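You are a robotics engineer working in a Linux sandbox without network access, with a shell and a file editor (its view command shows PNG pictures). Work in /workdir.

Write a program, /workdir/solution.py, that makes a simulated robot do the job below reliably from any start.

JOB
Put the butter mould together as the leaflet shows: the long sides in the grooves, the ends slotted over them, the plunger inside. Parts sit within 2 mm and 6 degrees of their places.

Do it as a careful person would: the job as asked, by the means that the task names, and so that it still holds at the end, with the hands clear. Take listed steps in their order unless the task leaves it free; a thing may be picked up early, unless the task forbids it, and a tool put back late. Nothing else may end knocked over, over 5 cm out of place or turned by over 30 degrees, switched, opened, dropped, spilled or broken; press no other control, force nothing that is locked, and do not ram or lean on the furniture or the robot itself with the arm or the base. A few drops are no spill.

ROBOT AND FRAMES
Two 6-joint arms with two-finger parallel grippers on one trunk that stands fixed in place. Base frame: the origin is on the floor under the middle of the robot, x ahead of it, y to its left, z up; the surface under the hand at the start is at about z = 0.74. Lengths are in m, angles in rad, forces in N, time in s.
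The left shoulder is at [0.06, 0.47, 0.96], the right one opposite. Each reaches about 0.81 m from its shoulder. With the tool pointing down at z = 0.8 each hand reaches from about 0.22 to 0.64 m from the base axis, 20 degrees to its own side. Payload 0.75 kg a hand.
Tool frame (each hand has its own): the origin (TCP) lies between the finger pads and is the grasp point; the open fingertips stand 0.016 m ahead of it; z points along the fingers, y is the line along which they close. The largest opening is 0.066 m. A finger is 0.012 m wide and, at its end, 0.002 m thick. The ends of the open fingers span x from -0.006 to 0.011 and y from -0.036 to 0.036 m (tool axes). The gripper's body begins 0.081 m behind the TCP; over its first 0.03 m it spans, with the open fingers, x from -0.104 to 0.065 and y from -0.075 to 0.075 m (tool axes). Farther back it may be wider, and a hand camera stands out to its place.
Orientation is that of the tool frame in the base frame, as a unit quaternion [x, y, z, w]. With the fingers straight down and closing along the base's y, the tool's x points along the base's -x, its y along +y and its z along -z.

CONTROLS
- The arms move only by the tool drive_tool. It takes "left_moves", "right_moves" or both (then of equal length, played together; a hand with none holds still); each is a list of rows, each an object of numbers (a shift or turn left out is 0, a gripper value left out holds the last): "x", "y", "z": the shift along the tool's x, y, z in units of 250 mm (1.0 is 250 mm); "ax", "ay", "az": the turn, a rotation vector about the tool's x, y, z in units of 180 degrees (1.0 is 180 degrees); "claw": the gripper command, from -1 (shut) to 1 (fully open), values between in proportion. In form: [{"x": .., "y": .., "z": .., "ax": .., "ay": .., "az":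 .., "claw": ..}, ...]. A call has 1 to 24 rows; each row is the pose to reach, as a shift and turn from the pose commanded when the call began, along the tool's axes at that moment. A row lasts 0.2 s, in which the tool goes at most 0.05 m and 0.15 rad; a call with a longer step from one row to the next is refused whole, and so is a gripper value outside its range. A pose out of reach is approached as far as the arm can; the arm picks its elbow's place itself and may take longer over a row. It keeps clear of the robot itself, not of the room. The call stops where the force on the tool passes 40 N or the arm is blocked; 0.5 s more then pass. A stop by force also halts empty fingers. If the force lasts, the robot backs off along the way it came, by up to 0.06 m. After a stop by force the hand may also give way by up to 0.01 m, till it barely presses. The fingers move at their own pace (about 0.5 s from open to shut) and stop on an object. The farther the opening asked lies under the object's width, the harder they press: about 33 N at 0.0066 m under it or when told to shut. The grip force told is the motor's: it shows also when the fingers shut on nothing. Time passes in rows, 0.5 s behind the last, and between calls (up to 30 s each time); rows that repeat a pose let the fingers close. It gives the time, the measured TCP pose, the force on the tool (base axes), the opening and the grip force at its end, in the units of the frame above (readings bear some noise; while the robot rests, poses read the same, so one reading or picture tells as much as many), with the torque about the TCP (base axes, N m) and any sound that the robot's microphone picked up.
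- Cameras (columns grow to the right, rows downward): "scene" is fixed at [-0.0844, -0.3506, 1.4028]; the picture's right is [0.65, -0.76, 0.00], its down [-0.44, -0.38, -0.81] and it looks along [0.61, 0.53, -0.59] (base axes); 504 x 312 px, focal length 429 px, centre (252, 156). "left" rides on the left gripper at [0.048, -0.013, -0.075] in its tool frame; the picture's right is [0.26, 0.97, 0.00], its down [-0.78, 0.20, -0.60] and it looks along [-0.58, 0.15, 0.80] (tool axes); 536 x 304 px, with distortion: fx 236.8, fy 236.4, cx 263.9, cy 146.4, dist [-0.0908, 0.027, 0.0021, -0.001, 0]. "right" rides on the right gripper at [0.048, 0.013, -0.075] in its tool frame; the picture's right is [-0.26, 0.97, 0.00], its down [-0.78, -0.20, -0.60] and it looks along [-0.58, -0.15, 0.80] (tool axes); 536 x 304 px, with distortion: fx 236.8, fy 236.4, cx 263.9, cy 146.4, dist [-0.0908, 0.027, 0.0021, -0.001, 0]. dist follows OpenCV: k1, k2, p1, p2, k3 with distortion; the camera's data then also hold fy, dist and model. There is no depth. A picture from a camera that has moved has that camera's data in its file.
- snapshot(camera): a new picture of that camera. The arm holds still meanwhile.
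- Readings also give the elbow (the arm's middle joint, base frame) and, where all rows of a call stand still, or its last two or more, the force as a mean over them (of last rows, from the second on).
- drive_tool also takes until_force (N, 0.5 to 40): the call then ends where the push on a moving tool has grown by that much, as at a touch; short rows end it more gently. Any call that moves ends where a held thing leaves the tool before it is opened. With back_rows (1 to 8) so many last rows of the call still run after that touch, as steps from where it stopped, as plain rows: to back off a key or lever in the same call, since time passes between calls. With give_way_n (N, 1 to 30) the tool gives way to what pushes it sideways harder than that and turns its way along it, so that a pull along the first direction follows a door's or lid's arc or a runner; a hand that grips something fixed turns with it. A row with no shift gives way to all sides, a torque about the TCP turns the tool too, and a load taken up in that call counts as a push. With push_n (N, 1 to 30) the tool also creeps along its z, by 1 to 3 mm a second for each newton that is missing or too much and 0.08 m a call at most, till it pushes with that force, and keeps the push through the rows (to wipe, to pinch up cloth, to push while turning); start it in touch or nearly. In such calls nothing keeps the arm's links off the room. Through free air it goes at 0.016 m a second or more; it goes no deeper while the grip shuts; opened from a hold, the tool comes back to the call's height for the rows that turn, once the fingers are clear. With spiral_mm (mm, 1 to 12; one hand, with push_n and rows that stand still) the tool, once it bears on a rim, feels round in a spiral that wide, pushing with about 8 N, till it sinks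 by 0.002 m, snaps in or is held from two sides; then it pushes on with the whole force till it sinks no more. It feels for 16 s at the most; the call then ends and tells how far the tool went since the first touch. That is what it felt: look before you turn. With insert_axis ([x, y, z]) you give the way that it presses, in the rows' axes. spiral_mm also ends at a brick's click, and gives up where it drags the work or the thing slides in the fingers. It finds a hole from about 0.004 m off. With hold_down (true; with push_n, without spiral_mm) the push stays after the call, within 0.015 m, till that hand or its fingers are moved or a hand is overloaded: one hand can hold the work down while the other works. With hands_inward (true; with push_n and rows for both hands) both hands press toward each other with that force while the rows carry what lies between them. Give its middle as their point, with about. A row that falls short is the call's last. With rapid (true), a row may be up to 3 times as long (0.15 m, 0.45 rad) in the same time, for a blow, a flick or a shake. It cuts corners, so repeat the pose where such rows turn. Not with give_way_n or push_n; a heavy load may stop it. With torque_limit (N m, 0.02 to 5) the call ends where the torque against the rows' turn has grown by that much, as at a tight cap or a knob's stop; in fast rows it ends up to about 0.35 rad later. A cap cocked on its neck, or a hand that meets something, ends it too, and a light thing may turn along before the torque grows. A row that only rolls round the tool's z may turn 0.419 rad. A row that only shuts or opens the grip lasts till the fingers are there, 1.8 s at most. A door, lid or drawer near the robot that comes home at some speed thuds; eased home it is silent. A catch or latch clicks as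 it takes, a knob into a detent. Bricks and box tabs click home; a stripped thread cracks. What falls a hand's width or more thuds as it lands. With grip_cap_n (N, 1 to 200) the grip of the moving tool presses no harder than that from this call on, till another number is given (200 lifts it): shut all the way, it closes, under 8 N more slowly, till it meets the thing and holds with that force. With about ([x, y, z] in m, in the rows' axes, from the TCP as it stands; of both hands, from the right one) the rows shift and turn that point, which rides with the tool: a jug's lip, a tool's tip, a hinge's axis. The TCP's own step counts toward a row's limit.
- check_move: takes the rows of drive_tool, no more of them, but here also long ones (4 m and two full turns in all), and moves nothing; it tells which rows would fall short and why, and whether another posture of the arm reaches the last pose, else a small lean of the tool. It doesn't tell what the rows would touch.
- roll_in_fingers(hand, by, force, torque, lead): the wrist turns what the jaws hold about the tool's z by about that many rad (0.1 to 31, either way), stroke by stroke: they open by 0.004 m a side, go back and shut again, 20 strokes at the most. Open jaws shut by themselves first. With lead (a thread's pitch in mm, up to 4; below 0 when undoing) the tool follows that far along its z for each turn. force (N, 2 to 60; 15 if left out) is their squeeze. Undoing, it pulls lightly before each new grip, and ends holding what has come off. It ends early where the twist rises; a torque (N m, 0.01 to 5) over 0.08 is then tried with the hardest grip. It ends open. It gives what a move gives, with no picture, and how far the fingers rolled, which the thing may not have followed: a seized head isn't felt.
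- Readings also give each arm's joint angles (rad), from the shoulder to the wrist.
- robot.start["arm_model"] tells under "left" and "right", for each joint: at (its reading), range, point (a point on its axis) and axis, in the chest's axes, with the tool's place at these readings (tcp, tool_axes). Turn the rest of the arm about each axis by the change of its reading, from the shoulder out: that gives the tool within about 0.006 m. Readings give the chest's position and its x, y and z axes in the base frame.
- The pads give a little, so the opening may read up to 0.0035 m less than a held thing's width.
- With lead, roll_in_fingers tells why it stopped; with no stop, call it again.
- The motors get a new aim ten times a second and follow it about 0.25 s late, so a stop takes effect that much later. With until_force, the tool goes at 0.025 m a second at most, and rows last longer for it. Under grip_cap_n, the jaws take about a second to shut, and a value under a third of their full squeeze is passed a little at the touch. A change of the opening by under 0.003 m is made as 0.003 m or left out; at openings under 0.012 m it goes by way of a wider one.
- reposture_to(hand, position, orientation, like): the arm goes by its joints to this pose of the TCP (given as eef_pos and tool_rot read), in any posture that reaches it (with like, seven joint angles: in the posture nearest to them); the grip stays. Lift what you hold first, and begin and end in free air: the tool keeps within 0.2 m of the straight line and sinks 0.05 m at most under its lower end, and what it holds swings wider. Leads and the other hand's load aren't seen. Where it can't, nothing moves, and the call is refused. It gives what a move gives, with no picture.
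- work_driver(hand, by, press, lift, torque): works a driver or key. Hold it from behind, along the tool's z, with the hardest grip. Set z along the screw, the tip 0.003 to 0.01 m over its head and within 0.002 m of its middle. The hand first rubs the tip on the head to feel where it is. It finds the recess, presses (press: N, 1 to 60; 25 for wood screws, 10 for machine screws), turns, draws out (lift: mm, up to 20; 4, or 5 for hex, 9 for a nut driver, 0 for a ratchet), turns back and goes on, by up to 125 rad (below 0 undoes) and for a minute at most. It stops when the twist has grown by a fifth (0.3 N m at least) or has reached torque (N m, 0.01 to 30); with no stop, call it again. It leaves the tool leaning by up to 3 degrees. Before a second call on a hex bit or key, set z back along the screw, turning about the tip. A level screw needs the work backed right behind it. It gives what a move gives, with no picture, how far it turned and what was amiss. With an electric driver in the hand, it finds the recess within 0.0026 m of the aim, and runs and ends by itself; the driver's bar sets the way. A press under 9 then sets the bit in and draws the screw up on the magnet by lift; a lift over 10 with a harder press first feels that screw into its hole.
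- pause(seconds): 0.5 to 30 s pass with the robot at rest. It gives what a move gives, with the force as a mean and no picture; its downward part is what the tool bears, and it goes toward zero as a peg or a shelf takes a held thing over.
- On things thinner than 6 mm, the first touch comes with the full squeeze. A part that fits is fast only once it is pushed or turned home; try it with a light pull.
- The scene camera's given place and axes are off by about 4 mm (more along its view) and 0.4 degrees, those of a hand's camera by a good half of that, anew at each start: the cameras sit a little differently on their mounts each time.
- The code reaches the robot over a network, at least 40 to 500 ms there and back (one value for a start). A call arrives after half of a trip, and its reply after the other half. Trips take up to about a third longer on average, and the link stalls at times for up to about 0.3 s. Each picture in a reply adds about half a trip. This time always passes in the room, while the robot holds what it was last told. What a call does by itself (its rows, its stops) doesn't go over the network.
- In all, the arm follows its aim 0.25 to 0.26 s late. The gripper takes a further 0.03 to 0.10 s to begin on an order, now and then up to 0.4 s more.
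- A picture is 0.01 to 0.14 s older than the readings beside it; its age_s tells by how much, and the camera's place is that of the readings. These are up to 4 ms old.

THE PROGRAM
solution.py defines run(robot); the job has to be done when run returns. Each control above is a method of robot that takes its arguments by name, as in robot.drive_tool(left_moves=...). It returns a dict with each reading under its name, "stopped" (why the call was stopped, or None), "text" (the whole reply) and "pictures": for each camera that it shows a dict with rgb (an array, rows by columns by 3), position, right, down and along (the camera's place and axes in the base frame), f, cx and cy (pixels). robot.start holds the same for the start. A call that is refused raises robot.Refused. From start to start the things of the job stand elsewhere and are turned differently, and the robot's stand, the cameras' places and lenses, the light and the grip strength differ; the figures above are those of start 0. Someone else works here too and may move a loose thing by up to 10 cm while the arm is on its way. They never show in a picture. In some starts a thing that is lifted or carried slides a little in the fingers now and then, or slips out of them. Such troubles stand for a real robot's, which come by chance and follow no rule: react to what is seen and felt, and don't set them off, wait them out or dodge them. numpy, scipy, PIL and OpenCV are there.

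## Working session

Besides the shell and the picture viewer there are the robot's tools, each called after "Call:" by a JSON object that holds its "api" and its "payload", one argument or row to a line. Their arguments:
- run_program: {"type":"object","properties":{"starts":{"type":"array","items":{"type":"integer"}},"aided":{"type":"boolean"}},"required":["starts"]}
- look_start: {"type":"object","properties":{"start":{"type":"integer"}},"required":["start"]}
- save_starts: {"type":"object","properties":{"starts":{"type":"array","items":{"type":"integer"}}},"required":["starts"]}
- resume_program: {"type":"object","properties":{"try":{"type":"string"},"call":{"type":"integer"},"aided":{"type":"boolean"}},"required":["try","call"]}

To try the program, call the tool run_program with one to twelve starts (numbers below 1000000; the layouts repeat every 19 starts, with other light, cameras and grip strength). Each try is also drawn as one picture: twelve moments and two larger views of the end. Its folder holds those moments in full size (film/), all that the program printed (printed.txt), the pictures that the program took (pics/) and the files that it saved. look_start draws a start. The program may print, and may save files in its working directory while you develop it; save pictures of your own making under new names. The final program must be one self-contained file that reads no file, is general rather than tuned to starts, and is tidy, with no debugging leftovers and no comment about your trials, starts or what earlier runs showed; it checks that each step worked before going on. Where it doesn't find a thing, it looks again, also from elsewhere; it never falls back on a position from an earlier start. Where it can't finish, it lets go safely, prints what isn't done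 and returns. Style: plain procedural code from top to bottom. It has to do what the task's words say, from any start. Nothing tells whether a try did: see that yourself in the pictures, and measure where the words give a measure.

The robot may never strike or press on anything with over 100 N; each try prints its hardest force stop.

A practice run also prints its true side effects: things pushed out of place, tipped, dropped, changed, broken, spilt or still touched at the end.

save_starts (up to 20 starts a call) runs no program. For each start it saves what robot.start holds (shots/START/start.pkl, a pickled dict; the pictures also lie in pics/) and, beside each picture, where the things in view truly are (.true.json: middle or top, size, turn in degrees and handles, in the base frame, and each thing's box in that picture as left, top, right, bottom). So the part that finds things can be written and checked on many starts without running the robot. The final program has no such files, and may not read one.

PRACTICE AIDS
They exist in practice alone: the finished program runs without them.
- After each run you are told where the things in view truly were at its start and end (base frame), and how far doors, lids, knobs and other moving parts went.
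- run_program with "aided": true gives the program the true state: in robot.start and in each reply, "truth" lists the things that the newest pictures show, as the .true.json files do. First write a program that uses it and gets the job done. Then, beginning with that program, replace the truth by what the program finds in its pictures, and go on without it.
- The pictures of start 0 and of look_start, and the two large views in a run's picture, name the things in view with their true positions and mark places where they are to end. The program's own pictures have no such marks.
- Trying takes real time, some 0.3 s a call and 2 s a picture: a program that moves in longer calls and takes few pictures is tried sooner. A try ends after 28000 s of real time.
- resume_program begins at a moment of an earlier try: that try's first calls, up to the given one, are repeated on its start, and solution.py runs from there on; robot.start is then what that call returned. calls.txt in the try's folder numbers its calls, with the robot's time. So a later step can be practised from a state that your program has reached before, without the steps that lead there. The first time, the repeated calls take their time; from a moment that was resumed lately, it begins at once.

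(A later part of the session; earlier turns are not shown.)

```bash
cd /workdir; cat src/p3.py
```

```text
# ---------------------------------------------------------------- the arms

SHOULDER = {"left": np.array([0.06, 0.47, 0.96]), "right": np.array([0.06, -0.47, 0.96])}
UPPER_ARM, FOREARM, HAND = 0.30594, 0.3, 0.2
REACH, WIDEST = 0.59, 66 * MM
TRAVEL_Z = 0.92

# What an arm's readings are off by: each joint's fixed offset, each joint's play (which changes with the posture),
# and the camera's mount. The last six belong to the thing that the arm is measuring itself against.
OFFSET, PLAY, MOUNT, ANCHOR = (slice(i, i + 6) for i in (0, 6, 12, 18))
PLAY_SPREAD = np.array([4, 4, 4, 5, 5, 5]) * 0.001


def tool_at(hand, joints):
    return (shift(*SHOULDER[hand]) @ turn("z", joints[0]) @ turn("y", joints[1]) @ shift(z=UPPER_ARM)
            @ turn("y", joints[2]) @ shift(z=FOREARM) @ turn("z", joints[3]) @ turn("y", joints[4])
            @ turn("z", joints[5]) @ shift(z=HAND))


def wrist_of(hand, tool):
    return tool[:3, 3] - HAND * tool[:3, 2] - SHOULDER[hand]


def joints_for(hand, tool, reach=0.605):
    """The joint angles for a tool pose; one that is too far out is drawn in level."""
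    x, y, z = wrist_of(hand, tool)
    out = min(np.hypot(x, y), np.sqrt(reach ** 2 - z ** 2))
    elbow = np.arccos((out ** 2 + z ** 2 - UPPER_ARM ** 2 - FOREARM ** 2) / (2 * UPPER_ARM * FOREARM))
    shoulder = np.arctan2(out, z) - np.arctan2(FOREARM * np.sin(elbow), UPPER_ARM + FOREARM * np.cos(elbow))
    waist = np.arctan2(y, x)
    rest = inv(turn("z", waist) @ turn("y", shoulder + elbow)) @ tool
    return np.r_[waist, shoulder, elbow, Rotation.from_matrix(rest[:3, :3]).as_euler("ZYZ")]


def read_tool(reply, hand):
    tool = shift(*reply[hand + "_eef_pos"])
    tool[:3, :3] = Rotation.from_quat(reply[hand + "_tool_rot"]).as_matrix()
    return tool


def home_of(robot, hand):
    """A pose up and back on the hand's own side, out of the scene camera's way."""
    shoulder = SHOULDER[hand]
    camera_outside = robot.start["pictures"]["scene"]["position"][1] / shoulder[1] > 1
    swing = -80 * DEG * np.sign(shoulder[1]) * camera_outside
    return shift(*shoulder) @ turn("z", swing) @ shift(0.27, 0, 0.04) @ HALF_TURN @ POINT_DOWN


def make_arm(robot, hand):
    picture, tool = robot.start["pictures"][hand], read_tool(robot.start, hand)
    joints, opening = joints_for(hand, tool), robot.start[hand + "_grip_width"]
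    mount, errors = inv(tool) @ camera_pose(picture), np.zeros(24)
    errors[MOUNT][:2] = find_camera_offset(make_view(picture), mount, opening)
    spread = spread_of([2.5 * DEG] * 6, PLAY_SPREAD, [0.8 * MM, 0.8 * MM, 2 * MM], [0.25 * DEG] * 3, [1] * 6)
    return {"robot": robot, "hand": hand, "mount": mount, "opening": opening, "joints": joints, "goal": joints,
            "aim": joints, "side": np.zeros(6), "trim": np.zeros(6), "miss": np.zeros(6), "settled": False,
            "bias": np.zeros(6), "errors": errors, "spread": spread, "anchor": None, "seen_at": joints,
            "home": home_of(robot, hand)}


def play_kept(arm, joints):
    """How much of the play in the last picture is still there at these joint angles."""
    return np.exp(-norm(joints - arm["seen_at"]) / 0.6)


def reading_error(arm, joints):
    return arm["errors"][OFFSET] + play_kept(arm, joints) * arm["errors"][PLAY]


def true_tool(arm, which="joints"):
    """Where the tool truly is or, for "goal", where it was last sent."""
    return tool_at(arm["hand"], arm[which] + reading_error(arm, arm[which]))


def true_mount(arm):
    return arm["mount"] @ from_vector(arm["errors"][MOUNT])


def true_camera(arm):
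    return true_tool(arm) @ true_mount(arm)


def goal_for(arm, tool):
    """What the joints have to read for the tool to truly be at this pose."""
    joints = joints_for(arm["hand"], tool, REACH + 3 * MM)
    return joints - reading_error(arm, joints - reading_error(arm, joints))


def trailing(arm, joints):
    """By how much the command has to lead the joints: gravity's sag, and friction against the last motion."""
    out = norm(wrist_of(arm["hand"], tool_at(arm["hand"], joints))[:2])
    sag = np.array([0, -43 * out, -9, 0, 0, 0])
    friction = np.array([4, 25 * out, 7, 2.5, 2.5, 4.5])
    return 0.001 * (sag + friction * arm["side"]) + arm["trim"]


def take_readings(arm, reply):
    arm["joints"] = joints_for(arm["hand"], read_tool(reply, arm["hand"])) + arm["bias"]
    arm["opening"], arm["settled"] = reply[arm["hand"] + "_grip_width"], False
    if reply["stopped"]:
        arm["goal"] = arm["aim"] = arm["joints"]
        raise RuntimeError(f"the {arm['hand']} arm was stopped: {reply['stopped']}")


def fit_rows(hand, aims):
    """Whether the tool gets from each of these joint angles to the next within one row."""
    tools = [tool_at(hand, aim) for aim in aims]
    return (np.array([apart(a, b) for a, b in zip(tools, tools[1:])]) < [0.048, 0.145]).all()


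def drive(arm, goals, opening=None):
    """Leads the joints through the goals, one row each, or more where the step is long."""
    hand, aims = arm["hand"], [arm["aim"]]
    for goal in goals:
        arm["side"] = np.where(abs(goal - arm["goal"]) > 0.0002, np.sign(goal - arm["goal"]), arm["side"])
        arm["goal"] = goal
        last, aim = aims[-1], goal + trailing(arm, goal)
        distance, angle = apart(tool_at(hand, last), tool_at(hand, aim))
        count = int(max(distance / 0.035, angle / 0.11, abs(aim - last).max() / 0.12)) + 1
        while not fit_rows(hand, np.linspace(last, aim, count + 1)):
            count += 1
        aims += list(np.linspace(last, aim, count + 1)[1:])
    grip = {} if opening is None else {"claw": float(2 * opening / WIDEST - 1)}
    for first in range(1, len(aims), 24):
        origin = inv(tool_at(hand, arm["aim"]))
        steps = [to_vector(origin @ tool_at(hand, aim)) / np.repeat([0.25, np.pi], 3) for aim in aims[first:][:24]]
        rows = [dict(zip(("x", "y", "z", "ax", "ay", "az"), step.tolist()), **grip) for step in steps]
        reply = arm["robot"].drive_tool(**{hand + "_moves": rows})
        arm["aim"] = aims[first + len(rows) - 1]
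        take_readings(arm, reply)


def straight(arm, start, end, step):
    """Goals along the straight line between two tool poses."""
    vector = to_vector(inv(start) @ end)
    count = int(max(norm(vector[:3]), 0.1 * norm(vector[3:])) / step) + 1
    return [goal_for(arm, start @ from_vector(vector * i / count)) for i in range(1, count + 1)]


def move(arm, *tools, step=15 * MM):
    """Takes the tool through these poses on straight lines."""
    poses = (true_tool(arm, "goal"),) + tools
    drive(arm, [goal for start, end in zip(poses, tools) for goal in straight(arm, start, end, step)])


def raised(tool, height):
    return shift(z=max(height - tool[2, 3], 0)) @ tool


def travel(arm, tool, opening=None):
    """Up, across over everything on the table, and down to the pose."""
    start, over = true_tool(arm, "goal"), raised(tool, TRAVEL_Z)
    up = straight(arm, start, raised(start, TRAVEL_Z), 25 * MM)
    drive(arm, up + [goal_for(arm, over)] + straight(arm, over, tool, 25 * MM), opening)


def settle(arm, tool, back=(0, 0, 25 * MM), swing=1.0):
    """Comes to the pose from so far back with every joint moving, always the same way, so that friction acts
    the same. At full swing the run-up begins about 15 mm aside."""
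    goal = goal_for(arm, tool)
    run_up = goal_for(arm, shift(*back) @ tool) - goal + swing * np.array([20, 9, -20, 25, 15, 30]) * 0.001
    arm["trim"] = np.clip(arm["trim"] + 0.35 * arm["miss"], -0.03, 0.03)
    drive(arm, [goal + run_up * share for share in (1, 1, 1, 0.8, 0.6, 0.45, 0.3, 0.2, 0.1, 0, 0, 0, 0)])
    arm["miss"], arm["settled"] = goal - arm["joints"], True


def set_fingers(arm, opening):
    """Opens or shuts the fingers with the arm's command left as it is."""
    rows = [{"claw": float(2 * opening / WIDEST - 1)}] * 3
    take_readings(arm, arm["robot"].drive_tool(**{arm["hand"] + "_moves": rows}))


def relax(arm, lift=0.0):
    """Takes the load off a hand that presses on something, without moving it more than by the lift."""
    arm["goal"], arm["side"] = arm["joints"], np.zeros(6)
    drive(arm, [goal_for(arm, shift(z=lift) @ true_tool(arm)) if lift else arm["joints"]])


def renew_aim(arm):
    """Sends the arm, in free air, to where it is already aimed, so that its command is known exactly again."""
    tool = tool_at(arm["hand"], arm["aim"])
    take_readings(arm, arm["robot"].reposture_to(hand=arm["hand"], position=tool[:3, 3].tolist(),
                                                 orientation=Rotation.from_matrix(tool[:3, :3]).as_quat().tolist()))
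    arm["trim"] = arm["miss"] = np.zeros(6)


def park(arm):
    if apart(true_tool(arm), arm["home"])[0] > 0.04:
        travel(arm, arm["home"])
        renew_aim(arm)


# ---------------------------------------------------------------- what is where

def make_things():
    """Each thing's pose is given in the frame of what it is on: the table (None), another thing or a camera.
    A part that is "astray" has fallen or is in the other hand, and may be at any height and tilt."""
    things = {name: {"kind": kind, "on": None, "pose": None} for name, kind in
              (("base", "base"), ("long rack", "block"), ("end rack", "block"), ("plunger", "plunger"))}
    for kind, (number, side) in product(("long", "end"), ((1, 1), (2, -1))):
        things[f"{kind} {number}"] = {"kind": kind, "on": kind + " rack", "pose": shift(0, side * RACK_Y, RACK_FLOOR)}
    return {name: dict(thing, astray=False, last_seen=None, tries=0, pinches=0) for name, thing in things.items()}


def pose_of(cell, name):
    thing = cell["things"][name]
    if thing["on"] in cell["arms"]:
        return true_camera(cell["arms"][thing["on"]]) @ thing["pose"]
    return thing["pose"] if thing["on"] is None else pose_of(cell, thing["on"]) @ thing["pose"]


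def things_on(cell, holder):
    return [name for name, thing in cell["things"].items() if thing["on"] == holder and thing["pose"] is not None]


def put_on(cell, name, holder, pose, astray=False):
    """Notes that the thing is at this pose now, on that holder."""
    if holder in cell["arms"]:
        pose = inv(true_camera(cell["arms"][holder])) @ pose
    elif holder:
        pose = inv(pose_of(cell, holder)) @ pose
    cell["things"][name].update(on=holder, pose=pose, astray=astray)
    drop_anchor(cell["arms"].values(), name)


def drop_anchor(arms, name):
    for arm in arms:
        if arm["anchor"] == name:
            arm["anchor"] = None


def forget(cell, name):
    """Notes that the thing has to be looked for."""
    thing = cell["things"][name]
    if cell["things"].get(thing["on"], thing)["pose"] is not None:
        thing["last_seen"] = pose_of(cell, name)
    thing.update(on=None, pose=None)


def lose(cell, name):
    """Gives up on a thing that doesn't show as expected: first on what stood on it, the next time on itself."""
    for part in things_on(cell, name) or [name]:
        forget(cell, part)
    drop_anchor(cell["arms"].values(), name)
    raise RuntimeError(f"the {name} isn't as it was")


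def is_part(thing):
    return thing["kind"] not in ("base", "block")


def lost_parts(cell):
    return [name for name, thing in cell["things"].items() if is_part(thing) and thing["pose"] is None]


def fallen_on_base(cell):
    """The fallen parts that lie where the mould is to be."""
    def in_mould(name):
        points = carry(inv(pose_of(cell, "base")) @ pose_of(cell, name), shape_of(cell, name)["points"])
        return (abs(points[:, :2]) < [80 * MM, 58 * MM]).all(1).any()

    return [name for name in things_on(cell, None) if cell["things"][name]["astray"] and in_mould(name)]


def shape_of(cell, name, without=None):
    """The thing's shape together with what stands on it."""
    kind = cell["things"][name]["kind"]
    load = [cell["things"][other] for other in things_on(cell, name) if other != without]
    if kind == "base":
        filled = [np.sign(thing["pose"][1, 3]) for thing in load if thing["kind"] == "long"]
        own = base_shape([side * GROOVE_Y for side in (1, -1) if side not in filled])
    else:
        own = SHAPES[kind]
    return join((own, np.eye(4)), *[(SHAPES[thing["kind"]], thing["pose"]) for thing in load])


def bodies_around(cell, name, frame=np.eye(4)):
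    """All else that is known, as (shape, pose in that frame)."""
    names = [other for holder in (None, "left", "right") for other in things_on(cell, holder) if other != name]
    return [(shape_of(cell, other, name), inv(frame) @ pose_of(cell, other)) for other in names]


def clearance(cell, name, pose):
    """How far the thing would be, at this pose and seen from above, from all else that is known."""
    own, bodies = cKDTree(carry(pose, shape_of(cell, name)["points"][::5])[:, :2]), bodies_around(cell, name)
    if inside(np.insert(own.data, 2, TABLE_Z + 5 * MM, axis=1), bodies).any():
        return 0.0
    return min((own.query(carry(body, shape["points"][::5])[:, :2])[0].min() for shape, body in bodies), default=1.0)


def other_arm(cell, arm):
    return cell["arms"]["right" if arm["hand"] == "left" else "left"]


# ---------------------------------------------------------------- looking

def take_view(cell, arm):
    """A picture from the hand. The place that comes with it counts for more than the readings of a move, which
    are brought into line with it whenever the arm has settled."""
    picture = arm["robot"].snapshot(camera=arm["hand"])["pictures"][arm["hand"]]
    joints = joints_for(arm["hand"], camera_pose(picture) @ inv(arm["mount"]))
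    if arm["settled"]:
        arm["bias"], arm["miss"] = arm["bias"] + 0.7 * (joints - arm["joints"]), arm["goal"] - joints
    arm["joints"] = joints
    kept = np.ones(24)
    kept[PLAY] = play_kept(arm, arm["joints"])
    arm["errors"] *= kept
    arm["spread"] *= np.outer(kept, kept)
    arm["spread"][PLAY, PLAY] += spread_of(PLAY_SPREAD) * (1.1 - kept[PLAY] ** 2)
    arm["seen_at"] = arm["joints"]
    view, other = make_view(picture), other_arm(cell, arm)
    hide_fingers(view, inv(true_mount(arm)), arm["opening"])
    if apart(true_tool(arm), true_tool(other))[0] < 0.18:
        hide_fingers(view, inv(true_camera(arm)) @ true_tool(other), other["opening"], 20)
    return view


def loosen(cell, arm, name, distance, angle):
    """Lets the arm's next measurements find the thing about that far from where it was."""
    if arm["anchor"] != name:
        arm["spread"][ANCHOR], arm["spread"][:, ANCHOR], arm["anchor"] = 0, 0, name
        arm["spread"][ANCHOR, ANCHOR] = spread_of(0, 0, 0.2 * MM, 0.05 * DEG, 0.05 * DEG, 0)
    free = cell["things"][name]["astray"]
    arm["spread"][ANCHOR, ANCHOR] += spread_of(distance, distance, free * distance, [free * angle] * 2, angle)


def expected_sight(arm, errors, pose):
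    """The thing's pose in the camera's frame, given the arm's errors, and how it changes with each of them."""
    def sight(errors):
        tool = tool_at(arm["hand"], arm["joints"] + errors[OFFSET] + errors[PLAY])
        return inv(tool @ arm["mount"] @ from_vector(errors[MOUNT])) @ pose @ from_vector(errors[ANCHOR])

    seen = sight(errors)
    return seen, np.array([to_vector(inv(seen) @ sight(errors + nudge)) for nudge in 1e-6 * np.eye(24)]).T / 1e-6


def calibrate(arm, thing, fit):
    """A Kalman update of the arm's errors and of the thing's pose from where the picture shows the thing."""
    errors = arm["errors"]
    for _ in range(3):
        seen, slope = expected_sight(arm, errors, thing["pose"])
        spread = slope @ arm["spread"] @ slope.T
        gain = arm["spread"] @ slope.T @ inv(spread)
        errors = arm["errors"] + gain @ (to_vector(inv(seen) @ fit["pose"]) + slope @ (errors - arm["errors"]))
    rest = np.eye(24) - gain @ slope
    arm["spread"] = rest @ arm["spread"] @ rest.T + gain @ fit["spread"] @ gain.T
    pose = thing["pose"] @ from_vector(errors[ANCHOR])
    thing["pose"] = pose if thing["astray"] else pose @ shift(z=TABLE_Z - pose[2, 3])
    arm["errors"] = np.r_[errors[:ANCHOR.start], np.zeros(6)]


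def centre_fingers(arm, point):
    """A Kalman update of the camera's mount from a point, in the camera's frame, midway between the fingers."""
    def aside(errors):
        return carry(arm["mount"] @ from_vector(errors[MOUNT]), point)[1]

    slope = np.array([aside(arm["errors"] + nudge) - aside(arm["errors"]) for nudge in 1e-6 * np.eye(24)]) / 1e-6
    gain = arm["spread"] @ slope / (slope @ arm["spread"] @ slope + (0.2 * MM) ** 2)
    gain[ANCHOR] = 0
    arm["errors"] = arm["errors"] - gain * aside(arm["errors"])
    rest = np.eye(24) - np.outer(gain, slope)
    arm["spread"] = rest @ arm["spread"] @ rest.T + np.outer(gain, gain) * (0.2 * MM) ** 2


def trusted(cell, view, name):
    """The view as far as it counts for this thing. While parts may cover the base, only its outline does."""
    if name == "base" and (lost_parts(cell) or cell["things"][name]["pose"] is None or fallen_on_base(cell)):
        return dict(view, valid=view["valid"] & grow(view["table"], 14))
    return view


def fit_thing(cell, arm, view, name, start=None):
    """Fits a thing with all that stands on it."""
    thing, shape = cell["things"][name], shape_of(cell, name)
    guess, slope = expected_sight(arm, arm["errors"], thing["pose"])
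    spread = slope @ arm["spread"] @ slope.T
    if name == "plunger" and thing["astray"]:
        shape = with_knob(view, shape, guess if start is None else start)
    fit = fit_edges(trusted(cell, view, name), shape, guess, spread, bodies_around(cell, name, true_camera(arm)),
                    start=start)
    off = to_vector(inv(guess) @ fit["pose"])
    fit["surprise"] = np.sqrt(off @ inv(spread) @ off)
    fit["merit"] = fit["match"] * (fit["support"] > 20 and fit["surprise"] < 5)
    return fit


def sight(cell, arm, view, name):
    """Measures a thing on the table in this view, also if it has been moved. Tells whether it was found."""
    thing, camera, shape = cell["things"][name], true_camera(arm), shape_of(cell, name)
    drop_anchor([other_arm(cell, arm)], name)
    if arm["anchor"] != name:
        loosen(cell, arm, name, 8 * MM, (4 if thing["astray"] else 2) * DEG)
    before, spread, others = thing["pose"], arm["spread"].copy(), bodies_around(cell, name, camera)
    fit = fit_thing(cell, arm, view, name)
    if fit["merit"] < 0.87:
        near = search_near(view, camera, colour_evidence(view, others), shape, before, np.arange(-12, 13, 4) * DEG, 50)
        fit = max(fit, fit_thing(cell, arm, view, name, inv(camera) @ near[1]), key=lambda fit: fit["merit"])
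    if fit["merit"] < 0.8:
        loosen(cell, arm, name, *((20 * MM, 15 * DEG) if thing["astray"] else (0.2, 1.0)))
        for _, pose in [near] + ([] if thing["astray"] else search_table(view, camera, shape, others)[:2]):
            thing["pose"] = pose if pose[:3, 0] @ before[:3, 0] > 0 else pose @ HALF_TURN
            elsewhere = fit_thing(cell, arm, view, name)
            if elsewhere["merit"] > max(0.75, fit["merit"] + 0.1):
                fit = elsewhere
                break
        else:
            thing["pose"], arm["spread"] = before, spread
    if fit["merit"] > 0.55:
        calibrate(arm, thing, fit)
    return fit["merit"] > 0.55


def measure_part(cell, arm, view, name, spread, slides, pivot=np.eye(4)):
    """Fits one part by itself, in the camera's frame: where it should be or, if that is clearly better, after one
    of the slides. The spread and the slides are given in the pivot's frame."""
    camera, shape = true_camera(arm), SHAPES[cell["things"][name]["kind"]]
    expected, others = inv(camera) @ pose_of(cell, name), bodies_around(cell, name, camera)
    axes = np.kron(np.eye(2), pivot[:3, :3])
    axes[:3, 3:] = np.cross(pivot[:3, 3], pivot[:3, :3].T).T
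    stay = fit_edges(view, shape, expected, axes @ spread @ axes.T, others, (5, 4, 3, 2.5))
    if stay["even"] < 0.87:
        loose = axes @ (spread + spread_of(1.5 * MM, 0, 4 * MM, 0.5 * DEG, 3 * DEG, 0.3 * DEG)) @ axes.T
        best = max((fit_edges(view, shape, expected @ pivot @ slide @ inv(pivot), loose, others) for slide in slides),
                   key=lambda fit: fit["even"])
        if best["even"] > max(stay["even"] + 0.15, 0.75) and best["support"] > stay["support"]:
            return dict(best, slid=True)
    return dict(stay, slid=False)


def search_upright(cell, view, camera, name):
    """Looks in this view for a thing that stands anywhere on the table. Gives the best (match, pose)."""
    shape, others, last = shape_of(cell, name), bodies_around(cell, name, camera), cell["things"][name]["last_seen"]
    starts, found = [pose for score, pose in search_table(view, camera, shape, others) if score > 0.35], [(0, None)]
    if last is not None:
        view, starts = trusted(cell, view, name), starts + [last]
    for pose in starts:
        reach = max(3, 4 * MM * view["focal"] / norm(pose[:3, 3] - camera[:3, 3]))
        fit = fit_edges(view, shape, inv(camera) @ pose, spread_of(0.01, 0.01, 0.003, 0.02, 0.02, 0.1), others,
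                        (reach, reach, 3, 2.5, 2))
        if last is None or fit["support"] > 20:
            pose, known = camera @ fit["pose"], 0 if last is None else yaw_of(last)
            found.append((fit["match"], on_table(*pose[:2, 3], known + wrap(yaw_of(pose) - known, np.pi))))
    return max(found, key=lambda item: item[0])


def ways_to_lie(kind):
    """How a fallen part may have come to rest: (roll, pitch, height of its foot)."""
    if kind == "plunger":
        ways = [(0, 0, 0), (102, 0, 0), (0, 118, 0), (25, 0, 0), (0, 20, 0), (75, 0, 0), (0, 0, 22), (102, 0, 22),
                (0, 0, 75), (20, 0, 55), (0, 15, 55)]
    else:
        ways = [(90, 0, 0), (90, 0, 22), (90, 0, 72), (90, 15, 0), (90, -15, 0), (0, 0, 8), (0, 15, 8), (30, 0, 0),
                (60, 0, 0), (120, 0, 0), (150, 0, 0), (60, 0, 22), (120, 0, 22), (0, 0, 18), (0, 0, 48), (0, 0, 75),
                (0, 25, 22), (0, 25, 60), (0, 45, 22)]
    return [resting(SHAPES[kind], turn("y", pitch * DEG) @ turn("x", roll * DEG), height * MM)
            for roll, pitch, height in ways]


def search_astray(cell, view, camera, name, point, hints):
    """Looks in this view for a part that may lie anywhere and anyhow: by its colour, by its edges around the point,
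    and at the poses hinted at. Gives the likeliest pose, or None."""
    kind = cell["things"][name]["kind"]
    shape, others, rests = SHAPES[kind], bodies_around(cell, name, camera), ways_to_lie(kind)
    by_colour = [item for rest in rests for item in search_table(view, camera, shape, others, rest)[:2]]
    starts = [pose for score, pose in by_colour if score > 0.3] + hints
    starts += [pose for _, pose in scan_edges(view, camera, shape, others, rests, point)[:35]]
    starts += [thing["last_seen"] for thing in cell["things"].values()
               if thing["kind"] == kind and thing["last_seen"] is not None]
    overturn = shift(*middle_of(shape)) @ turn("x", np.pi) @ shift(*-middle_of(shape))
    evidence, found = colour_evidence(view, others), []
    for start, flip in product(starts, [np.eye(4)] if kind == "plunger" else [np.eye(4), overturn]):
        fit = {"pose": inv(camera) @ start @ flip}
        for reaches in ((10, 10, 7, 5), (5, 4, 3, 2.5)):
            fit = fit_edges(view, shape, fit["pose"], spread_of([10 * MM] * 3, [10 * DEG] * 3), others, reaches)
        pose = camera @ fit["pose"]
        foot = heights(shape, pose).min() - TABLE_Z
        rests = abs(foot) < 10 * MM or (0 < foot < 0.09 and clearance(cell, name, pose) < 30 * MM)
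        buried = inside(carry(fit["pose"], (shape["points"] + middle_of(shape)) / 2), others).mean() > 0.4
        if rests and not buried and fit["even"] > 0.75 and fit["support"] > 20:
            colours = slide_shape(view, evidence, shape, fit["pose"], 1)[0]
            found.append((fit["even"] + fit["match"] + colours / 4 + min(fit["support"], 60) / 100, pose))
    return max(found, key=lambda item: item[0])[1] if found else None


def survey(cell, names):
    """Looks for these things with the scene camera. Since they look alike from afar, the clearest is noted first."""
    for arm in cell["arms"].values():
        park(arm)
    picture = cell["robot"].snapshot(camera="scene")["pictures"]["scene"]
    view, camera = make_view(picture), camera_pose(picture)
    missing = [name for name in names if cell["things"][name]["pose"] is None]
    while missing:
        found = {name: search_upright(cell, view, camera, name) for name in missing}
        name = max(missing, key=lambda name: found[name][0])
        if found[name][0] < 0.55:
            return
        put_on(cell, name, None, found[name][1])
        missing.remove(name)


def facing(arm, pose):
    """The pose, or the same turned by half, whichever has its x axis toward the arm's shoulder."""
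    return pose if pose[:2, 0] @ (SHOULDER[arm["hand"]] - pose[:3, 3])[:2] > 0 else pose @ HALF_TURN


def reaches(arm, tool, rise=0.0):
    return norm(wrist_of(arm["hand"], shift(z=rise) @ tool)) < REACH


def strain(arm, tool):
    """How near the pose takes the arm to the end of its reach or of a wrist joint's range: 1 at the very end."""
    roll, bend, spin = joints_for(arm["hand"], tool)[3:]
    out = norm(wrist_of(arm["hand"], tool))
    return max(abs(out - 0.39) / (REACH - 0.39), abs(roll) / 2.8, abs(bend - 1.2) / 0.9, abs(spin) / 2.8)


def viewpoint(arm, point, heading, distance):
    """A tool pose that shows the point clear of the fingers, from the heading's side as far as the arm allows."""
    x, y, _ = SHOULDER[arm["hand"]] - point
    for share in (1, 0.75, 0.5, 0.25, 0):
        for lean in np.arange(0, 46 - 30 * share, 5) * DEG:
            tool = turn("z", np.arctan2(y, x) + share * wrap(heading - np.arctan2(y, x))) @ POINT_DOWN
            tool = tool @ turn("y", -lean)
            tool[:3, 3] = point - carry(tool @ arm["mount"], distance * np.array([0, -0.18, 0.984]))
            if reaches(arm, tool):
                return tool
    return tool


def view_from_above(cell, arm, point, distance, swing=0.0):
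    """Takes a picture of the point, from the shoulder's side or so far round from there."""
    x, y, _ = SHOULDER[arm["hand"]] - point
    laden = bool(things_on(cell, arm["hand"]))
    park(other_arm(cell, arm))
    travel(arm, viewpoint(arm, point, np.arctan2(y, x) + swing, max(distance, 0.31 * laden)), None if laden else WIDEST)
    return take_view(cell, arm)


def nearest_arm(cell, point):
    return cell["arms"]["left" if point[1] > 0 else "right"]


def sight_neighbours(cell, arm, view, name, point):
    """Measures the other things around the point, as far as they show."""
    for other in things_on(cell, None):
        if other != name and norm(pose_of(cell, other)[:2, 3] - point[:2]) < 0.17:
            sight(cell, arm, view, other)


def search_around(cell, name, point, distance, swing, hints):
    """Looks for the thing in a picture of this point. Gives its pose, or None."""
    arm = nearest_arm(cell, point)
    view = view_from_above(cell, arm, np.array(point), distance, swing)
    if is_part(cell["things"][name]):
        sight_neighbours(cell, arm, view, name, point)
        return search_astray(cell, view, true_camera(arm), name, point, hints)
    match, pose = search_upright(cell, view, true_camera(arm), name)
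    return pose if match > 0.75 else None


def alike(shape, a, b):
    """Whether two poses put the shape in about the same place, whichever way round."""
    middle = middle_of(shape)
    return norm(carry(a, middle) - carry(b, middle)) < 25 * MM and abs(np.diag(inv(a) @ b)).min() > 0.9


def locate(cell, name):
    """If the thing's place isn't known, looks for it where it was last, at the base and all over the table. Other
    parts' edges and the leaflet's drawings can look like it, so a find has to be borne out from another side."""
    thing, shape = cell["things"][name], shape_of(cell, name)
    if thing["pose"] is not None:
        return
    stops = [(x, y, 0.36, 0) for x, y in ((0.5, 0.15), (0.52, 0.55), (0.55, -0.15), (0.34, 0.3), (0.34, -0.05),
                                          (0.6, 0.35), (0.34, 0.62))]
    for spot, swings in ((cell["things"]["base"]["pose"], [0]), (thing["last_seen"], [0, 0.9, -0.9])):
        stops = [(*spot[:2, 3], 0.27, swing) for swing in swings if spot is not None] + stops
    for x, y, distance, swing in stops:
        pose = search_around(cell, name, (x, y, TABLE_Z + 0.05), distance, swing, [])
        for other_side in [side for side in (0.9, -0.9, 0) if side != swing and pose is not None]:
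            again = search_around(cell, name, carry(pose, middle_of(shape)), 0.27, other_side, [pose])
            if again is not None and alike(shape, pose, again):
                put_on(cell, name, None, again, astray=is_part(thing))
                say("NOTE found", name, fmt(again))
                return
            pose = pose if again is None else again
    raise RuntimeError(f"the {name} wasn't found")


def look_for(cell, arm, name):
    """Measures a thing with the hand's camera and gives the view, or None. Looks again, also from elsewhere."""
    for swing, distance in ((0, 0.24), (0.7, 0.3), (-0.7, 0.3), (0, 0.24)):
        expected = carry(pose_of(cell, name), middle_of(shape_of(cell, name)))
        view = view_from_above(cell, arm, expected, distance, swing)
        found = sight(cell, arm, view, name)
        if found and norm(carry(pose_of(cell, name), middle_of(shape_of(cell, name))) - expected) < 20 * MM:
            return view
    return None


def look_at(cell, arm, name):
    return look_for(cell, arm, name) or lose(cell, name)
```

```bash
cd /workdir; cat src/p4.py
```

```text
# ---------------------------------------------------------------- choosing a grip

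GRIPS = {"long": shift(20 * MM, 0, LONG_HEIGHT - 18 * MM), "end": shift(z=END_HEIGHT - 18 * MM),
         "plunger": shift(z=71 * MM)}
# What the fingers span when they take a part from its top, and from its side.
WIDTHS = {"long": (THICK, LONG_HEIGHT), "end": (THICK, END_HEIGHT), "plunger": (KNOB, STEM)}
# Where the base or a draining block is held to draw it: middle, width and gripping height of the strip between a
# groove and the outer side, or of the long side that stands in that groove.
HANDLES = {"base": (53.1 * MM, 28.8 * MM, 33 * MM), "block": (41.8 * MM, 16.5 * MM, 29 * MM),
           "long": (GROOVE_Y, THICK, 57 * MM)}


def list_grips(kind):
    """The ways to take a part, the best first, as (cost, the tool's pose in the part's frame). The tool leans
    where the arm's reach calls for it. Grips from the side are for a part that has fallen."""
    if kind == "plunger":
        spins = [turn("z", angle * DEG) for angle in range(0, 360, 15)]
        tops = [(0.16 * (abs(spin[0, 0]) > 0.01), spin @ GRIPS[kind]) for spin in spins]
        sides = [spin @ shift(0, -3 * MM, 36 * MM) @ turn("x", -np.pi / 2) @ ACROSS for spin in spins]
    else:
        spins, (usual, _, height) = (np.eye(4), HALF_TURN), GRIPS[kind][:3, 3]
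        tops = [(0.7 * (x != usual) + abs(x - usual), spin @ shift(x, 0, height))
                for spin, x in product(spins, MM * np.array([0, 20, -20, 38, -38]))]
        sides = [spin @ shift(x, 2 * MM, WIDTHS[kind][1] / 2) @ turn("x", -np.pi / 2)
                 for spin, x in product(spins, MM * np.array([17, -17, 43, -43]))]
    grips = []
    for lean in np.arange(0, 37, 3) * DEG:
        tool = POINT_DOWN @ turn("y", -lean)
        grips += [(cost + lean, top @ tool) for cost, top in tops]
        grips += [(2 + lean + 10 * norm(tips[:2, 3]), tips @ spin @ tool @ shift(z=-FINGERTIP))
                  for tips, spin in product(sides, (np.eye(4), HALF_TURN))]
    return sorted(grips, key=lambda item: item[0])


ALL_GRIPS = {kind: list_grips(kind) for kind in GRIPS}


def from_side(grip):
    return grip[2, 2] > -0.68


def width_at(kind, grip):
    return WIDTHS[kind][int(from_side(grip))]


def opening_for(kind, grip):
    return min(width_at(kind, grip) + 23 * MM, WIDEST)


def toward_shoulder(arm, tool):
    """The cosine of the angle, seen from above, between the tool's x axis and the way to the shoulder."""
    way = (SHOULDER[arm["hand"]] - tool[:3, 3])[:2]
    return tool[:2, 0] @ way / norm(way)


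def plan_part_grip(arm, kind, pose, bodies=()):
    """The best (cost, grip) with which the arm gets at the part without touching the bodies; or (inf, None)."""
    for cost, grip in ALL_GRIPS[kind]:
        tool = pose @ grip
        steep, turned = -tool[2, 2], toward_shoulder(arm, tool)
        if (steep > np.cos(50 * DEG) and turned >= 0 and reaches(arm, tool, 30 * MM) and strain(arm, tool) < 1
                and not collides(hand_points(tool, opening_for(kind, grip)), bodies)):
            return cost, grip
    return np.inf, None


def plan_grip(arm, pose, grip, most=36 * DEG):
    """The tool's pose at a grip on an upright thing, leaning as little as the arm's reach allows; or None."""
    for lean in np.arange(0, most + DEG, 3 * DEG):
        tool = inv(pose) @ facing(arm, pose) @ grip @ POINT_DOWN @ turn("y", -lean)
        if reaches(arm, pose @ tool, 30 * MM):
            return tool
    return None


def best_hand(cell, name):
    """The arm that gets at the part best, and its grip, which is None if there is no way. A part that comes up
    on its side has to change hands, and is wanted in the left."""
    kind, pose, bodies = cell["things"][name]["kind"], pose_of(cell, name), bodies_around(cell, name)
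    left, right = (plan_part_grip(arm, kind, pose, bodies) for arm in cell["arms"].values())
    if right[1] is None:
        return cell["arms"]["left"] if left[1] is not None else nearest_arm(cell, pose[:3, 3]), left[1]
    if right[0] + (-0.2 if from_side(right[1]) else 0.28) < left[0]:
        return cell["arms"]["right"], right[1]
    return cell["arms"]["left"], left[1]


def grip_on(cell, arm, name):
    """The tool's pose in the frame of the part that it holds."""
    return inv(true_mount(arm) @ cell["things"][name]["pose"])


# ---------------------------------------------------------------- handling the things

def close_in(cell, arm, name, grip, opening, sideways=1.5 * MM):
    """Brings the open hand to the grip on a thing, measuring the thing again on the way. A fallen part is known
    less well at first, and the fingers may hide it in the end."""
    planned, astray = pose_of(cell, name), cell["things"][name]["astray"]
    travel(arm, planned @ grip @ shift(z=-65 * MM), opening)
    for attempt in range(12):
        seen = sight(cell, arm, take_view(cell, arm), name) or (astray and attempt > 0)
        if not seen or apart(pose_of(cell, name), planned)[0] > (20 if astray else 12) * MM:
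            raise RuntimeError(f"the {name} has moved")
        target = pose_of(cell, name) @ grip
        off = to_vector(inv(target) @ true_tool(arm)) / (1 + 0.1 * attempt)
        if norm(off[:3]) < 2 * MM and abs(off[1]) < sideways and norm(off[3:]) < 1.2 * DEG:
            return
        settle(arm, target, -60 * MM * target[:3, 2], 0.5)
    raise RuntimeError(f"the hand didn't get to its place at the {name}")


def shut_on(arm, name, width):
    opening = arm["opening"]
    set_fingers(arm, 0)
    if abs(arm["opening"] - width) > 4.5 * MM:
        set_fingers(arm, min(opening, WIDEST))
        raise RuntimeError(f"the fingers missed the {name}")


def let_go(arm, opening):
    relax(arm)
    set_fingers(arm, opening)
    move(arm, true_tool(arm, "goal") @ shift(z=-55 * MM), step=10 * MM)


def holds(arm):
    return arm["opening"] > 5 * MM


def view_with(cell, arm, name):
    """A view from the hand that should be holding the part."""
    if not holds(arm):
        raise RuntimeError(f"the {name} isn't in the fingers")
    return take_view(cell, arm)


def check_hold(cell, arm, view, name, fresh=False):
    """Measures the part in the fingers if the grip is fresh or the part has slid. Tells whether it was seen.
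    The plunger's round knob can also roll between the pads."""
    spread = spread_of([0.3 * MM] * 3, 0.3 * DEG, 0.2 * DEG, 0.3 * DEG)
    if fresh:
        spread += spread_of([MM] * 3, 0, DEG, 0) + spread_of(0, 0, 0, 0.7 * DEG, 0, 4 * DEG) * (name == "plunger")
    rolls = range(-12, 13, 4) if name == "plunger" else [0]
    for others in ([(0, 0, roll) for roll in rolls], [(-8, 0, 0), (8, 0, 0), (0, -6, 0), (0, 6, 0)]):
        slides = [shift(x * MM, 0, z * MM) @ turn("y", pitch * DEG) @ turn("x", roll * DEG)
                  for x, pitch, roll in others for z in range(-4, 21, 4)]
        fit = measure_part(cell, arm, view, name, spread, slides, grip_on(cell, arm, name))
        if fit["even"] > 0.6:
            if fresh or fit["slid"]:
                cell["things"][name]["pose"] = fit["pose"]
            return True
    return False


def grasp(cell, arm, name, grip, pose):
    """Shuts the fingers on the part at that pose. They centre it, and square up a board."""
    off = to_vector(inv(true_tool(arm)) @ pose @ grip)
    off[[1] if name == "plunger" else [1, 3, 5]] = 0
    shut_on(arm, name, width_at(cell["things"][name]["kind"], grip))
    put_on(cell, name, arm["hand"], true_tool(arm) @ from_vector(off) @ inv(grip))
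    cell["things"][name].update(tries=0, pinches=0)


def lift(cell, arm, name):
    """Lifts the part that has just been grasped, and measures how it sits in the fingers."""
    move(arm, shift(z=40 * MM) @ true_tool(arm, "goal"), step=8 * MM)
    seen, grip = check_hold(cell, arm, view_with(cell, arm, name), name, fresh=True), grip_on(cell, arm, name)
    if seen and name != "plunger" and not from_side(grip):
        centre_fingers(arm, carry(cell["things"][name]["pose"], grip[:3, 3] * [1, 0, 1]))


def pick_up(cell, arm, name, grip):
    """Takes the part with the tool at this pose in its frame. At a part on its side the fingertips feel their
    way down to what it lies on."""
    thing = cell["things"][name]
    target = (thing["pose"] if thing["on"] else np.eye(4)) @ grip
    if from_side(grip):
        close_in(cell, arm, thing["on"] or name, target @ shift(z=-7 * MM), opening_for(thing["kind"], grip), 0.8 * MM)
        move(arm, true_tool(arm, "goal") @ shift(z=17 * MM), step=2 * MM)
        relax(arm)
    else:
        close_in(cell, arm, thing["on"] or name, target, opening_for(thing["kind"], grip))
    grasp(cell, arm, name, grip, pose_of(cell, name))
    lift(cell, arm, name)


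def plan_drag(cell, arm, name, fits, farthest, widest_turn=0.0):
    """The nearest pose that fits and to which the thing can be drawn toward the arm past all else; or None."""
    pose = pose_of(cell, name)
    x, y, _ = SHOULDER[arm["hand"]] - pose[:3, 3]
    room = min(clearance(cell, name, pose) - 2 * MM, 25 * MM)
    moves = product(np.arange(0, farthest + MM, 10 * MM), np.arange(-60, 61, 20) * DEG,
                    np.arange(-widest_turn, widest_turn + DEG, 5 * DEG))
    for far, way, twist in sorted(moves, key=lambda move: move[0] + 0.002 * abs(move[1]) + 0.1 * abs(move[2])):
        step = far * np.array([np.cos(np.arctan2(y, x) + way), np.sin(np.arctan2(y, x) + way)])
        path = [shift(*step * share) @ pose @ turn("z", twist * share) for share in (0.25, 0.5, 0.75, 1)]
        if fits(path[-1]) and min(clearance(cell, name, spot) for spot in path) > room:
            return path[-1]
    return None


def plan_handle(cell, arm, name):
    """The grip by which to draw the base or a draining block, or None, and the fingers' width and opening."""
    pose, kind = pose_of(cell, name), cell["things"][name]["kind"]
    side = np.sign(pose[:2, 1] @ (SHOULDER[arm["hand"]] - pose[:3, 3])[:2])
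    if kind == "base" and any(side * cell["things"][part]["pose"][1, 3] > 0.02 for part in things_on(cell, name)):
        kind = "long"
    middle, width, height = HANDLES[kind]
    handle = shift(y=middle * side)
    grips = (plan_grip(arm, pose @ handle, shift(along, 0, height), most)
             for along, most in ((0, 0), (20 * MM, 0), (30 * MM, 36 * DEG)))
    grip = next((handle @ grip for grip in grips if grip is not None), None)
    return grip, width, width + (23 * MM if kind == "long" else 7 * MM)


def drag(cell, arm, name, goal):
    """Takes hold of the base or a draining block and draws it to the goal."""
    pose = pose_of(cell, name)
    grip, width, opening = plan_handle(cell, arm, name)
    if goal is None or grip is None:
        raise RuntimeError(f"the {name} can't be brought within reach")
    close_in(cell, arm, name, grip, opening)
    move(arm, true_tool(arm, "goal") @ shift(z=3 * MM), step=MM)
    shut_on(arm, name, width)
    held = inv(true_tool(arm)) @ pose_of(cell, name)
    move(arm, goal @ inv(pose) @ true_tool(arm, "goal"), step=8 * MM)
    pose = true_tool(arm) @ held
    cell["things"][name]["pose"] = on_table(*pose[:2, 3], yaw_of(pose))
    loosen(cell, arm, name, 5 * MM, 2 * DEG)
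    let_go(arm, opening)


def pull(cell, arm, name, step):
    """Sets the shut fingertips on the middle of a thing that can't be gripped, and draws them by the step."""
    shape, pose = shape_of(cell, name), pose_of(cell, name)
    middle = carry(pose, middle_of(shape))
    top = 1 - cast(np.array([[0, 0, 1.0]]), [(shape, inv(shift(*middle[:2], 1) @ POINT_DOWN) @ pose)])[0][0]
    x, y, _ = SHOULDER[arm["hand"]] - middle
    spot = shift(*middle[:2], max(top, middle[2])) @ turn("z", np.arctan2(y, x))
    grip = plan_grip(arm, spot, np.eye(4), 45 * DEG)
    if grip is None:
        raise RuntimeError(f"the {name} is out of reach")
    tool = spot @ grip @ shift(z=-FINGERTIP)
    travel(arm, shift(z=25 * MM) @ tool, 0)
    move(arm, shift(z=-7 * MM) @ tool, shift(z=-10 * MM) @ shift(*step) @ tool, step=5 * MM)
    move(arm, shift(z=50 * MM) @ true_tool(arm, "goal"))


def pull_clear(cell, arm, name):
    """Pulls a fallen part that is hemmed in toward open table."""
    middle = carry(pose_of(cell, name), middle_of(shape_of(cell, name)))
    crowd = np.vstack([carry(body, other["points"]) for other, body in bodies_around(cell, name)])

    def unease(step):
        far = norm(middle + step - SHOULDER[arm["hand"]])
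        return (np.exp(-norm((crowd - middle - step)[:, :2], axis=1) / 0.04).mean() + 10 * max(far - 0.5, 0) ** 2
                + 10 * max(0.33 - middle[0] - step[0], 0) ** 2)

    pull(cell, arm, name, min((turn("z", way * DEG)[:3, 0] * 60 * MM for way in range(0, 360, 20)), key=unease))
    forget(cell, name)


def free_spot(cell, arm, name, rest, least_y):
    """The roomiest spot where the arm can set its part down, resting like this, for the left hand to take."""
    grip, again = grip_on(cell, arm, name), GRIPS[cell["things"][name]["kind"]] @ POINT_DOWN
    spots = []
    for x, y, swing in product(np.arange(0.28, 0.47, 0.02), np.arange(least_y, 0.7, 0.025), (0, 0.6, -0.6)):
        heading = np.arctan2(SHOULDER[arm["hand"]][1] - y, SHOULDER[arm["hand"]][0] - x)
        spot = on_table(x, y, heading + swing - yaw_of(rest @ grip))
        if reaches(arm, spot @ rest @ grip, 0.06) and reaches(cell["arms"]["left"], spot @ again, 0.1):
            effort = 0.01 * abs(swing) + 0.02 * norm((spot - true_tool(arm))[:2, 3]) + 0.3 * max(0.36 - x, 0)
            room = clearance(cell, name, spot @ rest)
            spots.append((min(room, 0.07) + min(room, 0.035) - effort, spot @ rest))
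    if not spots:
        raise RuntimeError(f"there is no spot to put the {name} on")
    return max(spots, key=lambda item: item[0])[1]


def put_down(cell, arm, name, least_y=-0.1):
    """Stands the held part on the table, or lays it there if it is held from its side, and lets go of it."""
    kind, grip = cell["things"][name]["kind"], grip_on(cell, arm, name)
    rest = resting(SHAPES[kind], POINT_DOWN @ inv(grip)) if from_side(grip) else np.eye(4)
    spot = free_spot(cell, arm, name, rest, least_y)
    park(other_arm(cell, arm))
    travel(arm, shift(z=40 * MM) @ spot @ grip)
    check_hold(cell, arm, view_with(cell, arm, name), name)
    settle(arm, shift(z=5 * MM) @ spot @ grip_on(cell, arm, name))
    move(arm, shift(z=-10 * MM) @ true_tool(arm, "goal"), step=2 * MM)
    pose = pose_of(cell, name)
    put_on(cell, name, None, pose if from_side(grip) else on_table(*pose[:2, 3], yaw_of(pose)), from_side(grip))
    let_go(arm, min(width_at(kind, grip) + 30 * MM, WIDEST))


def free_hands(cell):
    for arm in cell["arms"].values():
        for name in things_on(cell, arm["hand"]):
            put_down(cell, arm, name)


def plan_meeting(giver, taker, kind, held):
    """The part's pose and the taker's grip for a change of hands, with the two tools in a V between the arms."""
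    busy = cKDTree(hand_points(held, width_at(kind, held)))
    plans = []
    for cost, grip in ALL_GRIPS[kind]:
        gap = busy.query(hand_points(grip, opening_for(kind, grip)))[0].min() if grip[2, 2] < -0.999 else 0
        for x, y, swing, tilt in product((0.34, 0.4), (-0.05, 0, 0.05), (-0.6, -0.3, 0, 0.3, 0.6), (-0.2, 0, 0.2)):
            if gap > 3 * MM:
                frame = turn("z", swing - np.sign(SHOULDER[giver["hand"]][1]) * np.pi / 2) @ turn("y", tilt)
                ways = np.array([held[:3, 2] - grip[:3, 2], -held[:3, 2] - grip[:3, 2]])
                pose = from_vector(np.r_[0, 0, 0, Rotation.align_vectors(frame[:3, [0, 2]].T, ways)[0].as_rotvec()])
                pose = shift(x, y, 0.9) @ pose @ shift(*-grip[:3, 3])
                worst = max(strain(giver, pose @ held), strain(taker, pose @ grip),
                            strain(taker, pose @ grip @ shift(z=-0.14)))
                plans.append((max(worst, 0.8) + 0.1 * (worst + cost) - 20 * min(gap, 12 * MM), worst, pose, grip))
    plans = [plan for plan in plans if plan[1] < 1]
    return min(plans, key=lambda plan: plan[0])[2:] if plans else None


def hand_over(cell, giver, name):
    """Passes a part that is held from its side to the other hand, which takes it by its top."""
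    taker, thing = other_arm(cell, giver), cell["things"][name]
    plan = plan_meeting(giver, taker, thing["kind"], grip_on(cell, giver, name))
    if plan is None:
        return put_down(cell, giver, name)
    pose, grip = plan
    opening, held = opening_for(thing["kind"], grip), thing["pose"]
    look_at(cell, taker, "base")
    park(taker)
    travel(giver, pose @ grip_on(cell, giver, name))
    put_on(cell, name, None, pose_of(cell, name), astray=True)
    try:
        travel(taker, thing["pose"] @ grip @ shift(z=-0.14), opening)
        if not sight(cell, taker, take_view(cell, taker), name):
            raise RuntimeError(f"the {name} wasn't seen in the other hand")
        close_in(cell, taker, name, grip, opening)
    finally:
        pose = thing["pose"]
        thing.update(on=giver["hand"], pose=held, astray=False)
    grasp(cell, taker, name, grip, pose)
    let_go(giver, WIDEST)
    move(giver, true_tool(giver, "goal") @ shift(z=-60 * MM))
    park(giver)
    lift(cell, taker, name)


def find_on_block(cell, arm, view, name):
    """Notes how far a board has slid along its slot. One that leans in there counts as fallen."""
    thing = cell["things"][name]
    slides = [shift(x * MM) @ turn("x", roll * DEG) for x in range(-18, 19, 6) for roll in (0, -8, 8, -13, 13)]
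    fit = measure_part(cell, arm, view, name, spread_of(MM, MM, 0.5 * MM, DEG, 0.3 * DEG, 0.5 * DEG), slides)
    pose = true_camera(arm) @ fit["pose"]
    if fit["even"] > 0.75 and pose[2, 2] < np.cos(5 * DEG):
        put_on(cell, name, None, pose, astray=True)
    elif fit["slid"]:
        thing["pose"] = thing["pose"] @ shift((inv(pose_of(cell, name)) @ pose)[0, 3])


def take(cell, name):
    """Picks the part up with the hand that gets at it best; if none does, draws it or its block to a better spot."""
    thing = cell["things"][name]
    thing["tries"] += 1
    if thing["tries"] % 4 == 0:
        forget(cell, name)
    kind, holder = thing["kind"], thing["on"] or name
    free_hands(cell)
    locate(cell, holder)
    arm = best_hand(cell, name)[0]
    view = look_at(cell, arm, holder)
    if thing["on"] == kind + " rack":
        find_on_block(cell, arm, view, name)
    if thing["astray"]:
        sight_neighbours(cell, arm, view, name, thing["pose"][:3, 3])
    grip = plan_part_grip(arm, kind, pose_of(cell, name), bodies_around(cell, name))[1]
    say("GRIP", name, arm["hand"], None if grip is None else fmt(grip), "at", fmt(pose_of(cell, name)))
    if grip is not None:
        pick_up(cell, arm, name, grip)
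    elif thing["on"] == kind + " rack":
        goal = plan_drag(cell, arm, holder, lambda spot: plan_part_grip(arm, kind, spot @ thing["pose"])[0] < 31 * DEG,
                         40 * MM, 20 * DEG)
        drag(cell, arm, holder, goal)
    elif best_hand(cell, name)[1] is None:
        pull_clear(cell, arm, name)


def sits_well(cell, name):
    """Whether the left hand holds the part at the usual spot, deep enough, and nearly straight down."""
    thing = cell["things"][name]
    if thing["on"] != "left":
        return False
    grip, usual = grip_on(cell, cell["arms"]["left"], name), GRIPS[thing["kind"]]
    return (grip[2, 2] < -np.cos(25 * DEG) and grip[2, 3] < usual[2, 3] + 15 * MM
            and abs(grip[0, 3] * np.sign(grip[0, 0]) - usual[0, 3]) < 12 * MM)


def fetch(cell, name):
    """Gets the part into the left hand, by way of the other hand and the table if the first grip won't do."""
    for _ in range(10):
        arm = cell["arms"].get(cell["things"][name]["on"])
        if sits_well(cell, name):
            return
        if arm is None:
            take(cell, name)
        elif from_side(grip_on(cell, arm, name)):
            hand_over(cell, arm, name)
        else:
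            put_down(cell, arm, name)
    raise RuntimeError(f"the {name} didn't come into the left hand")
```

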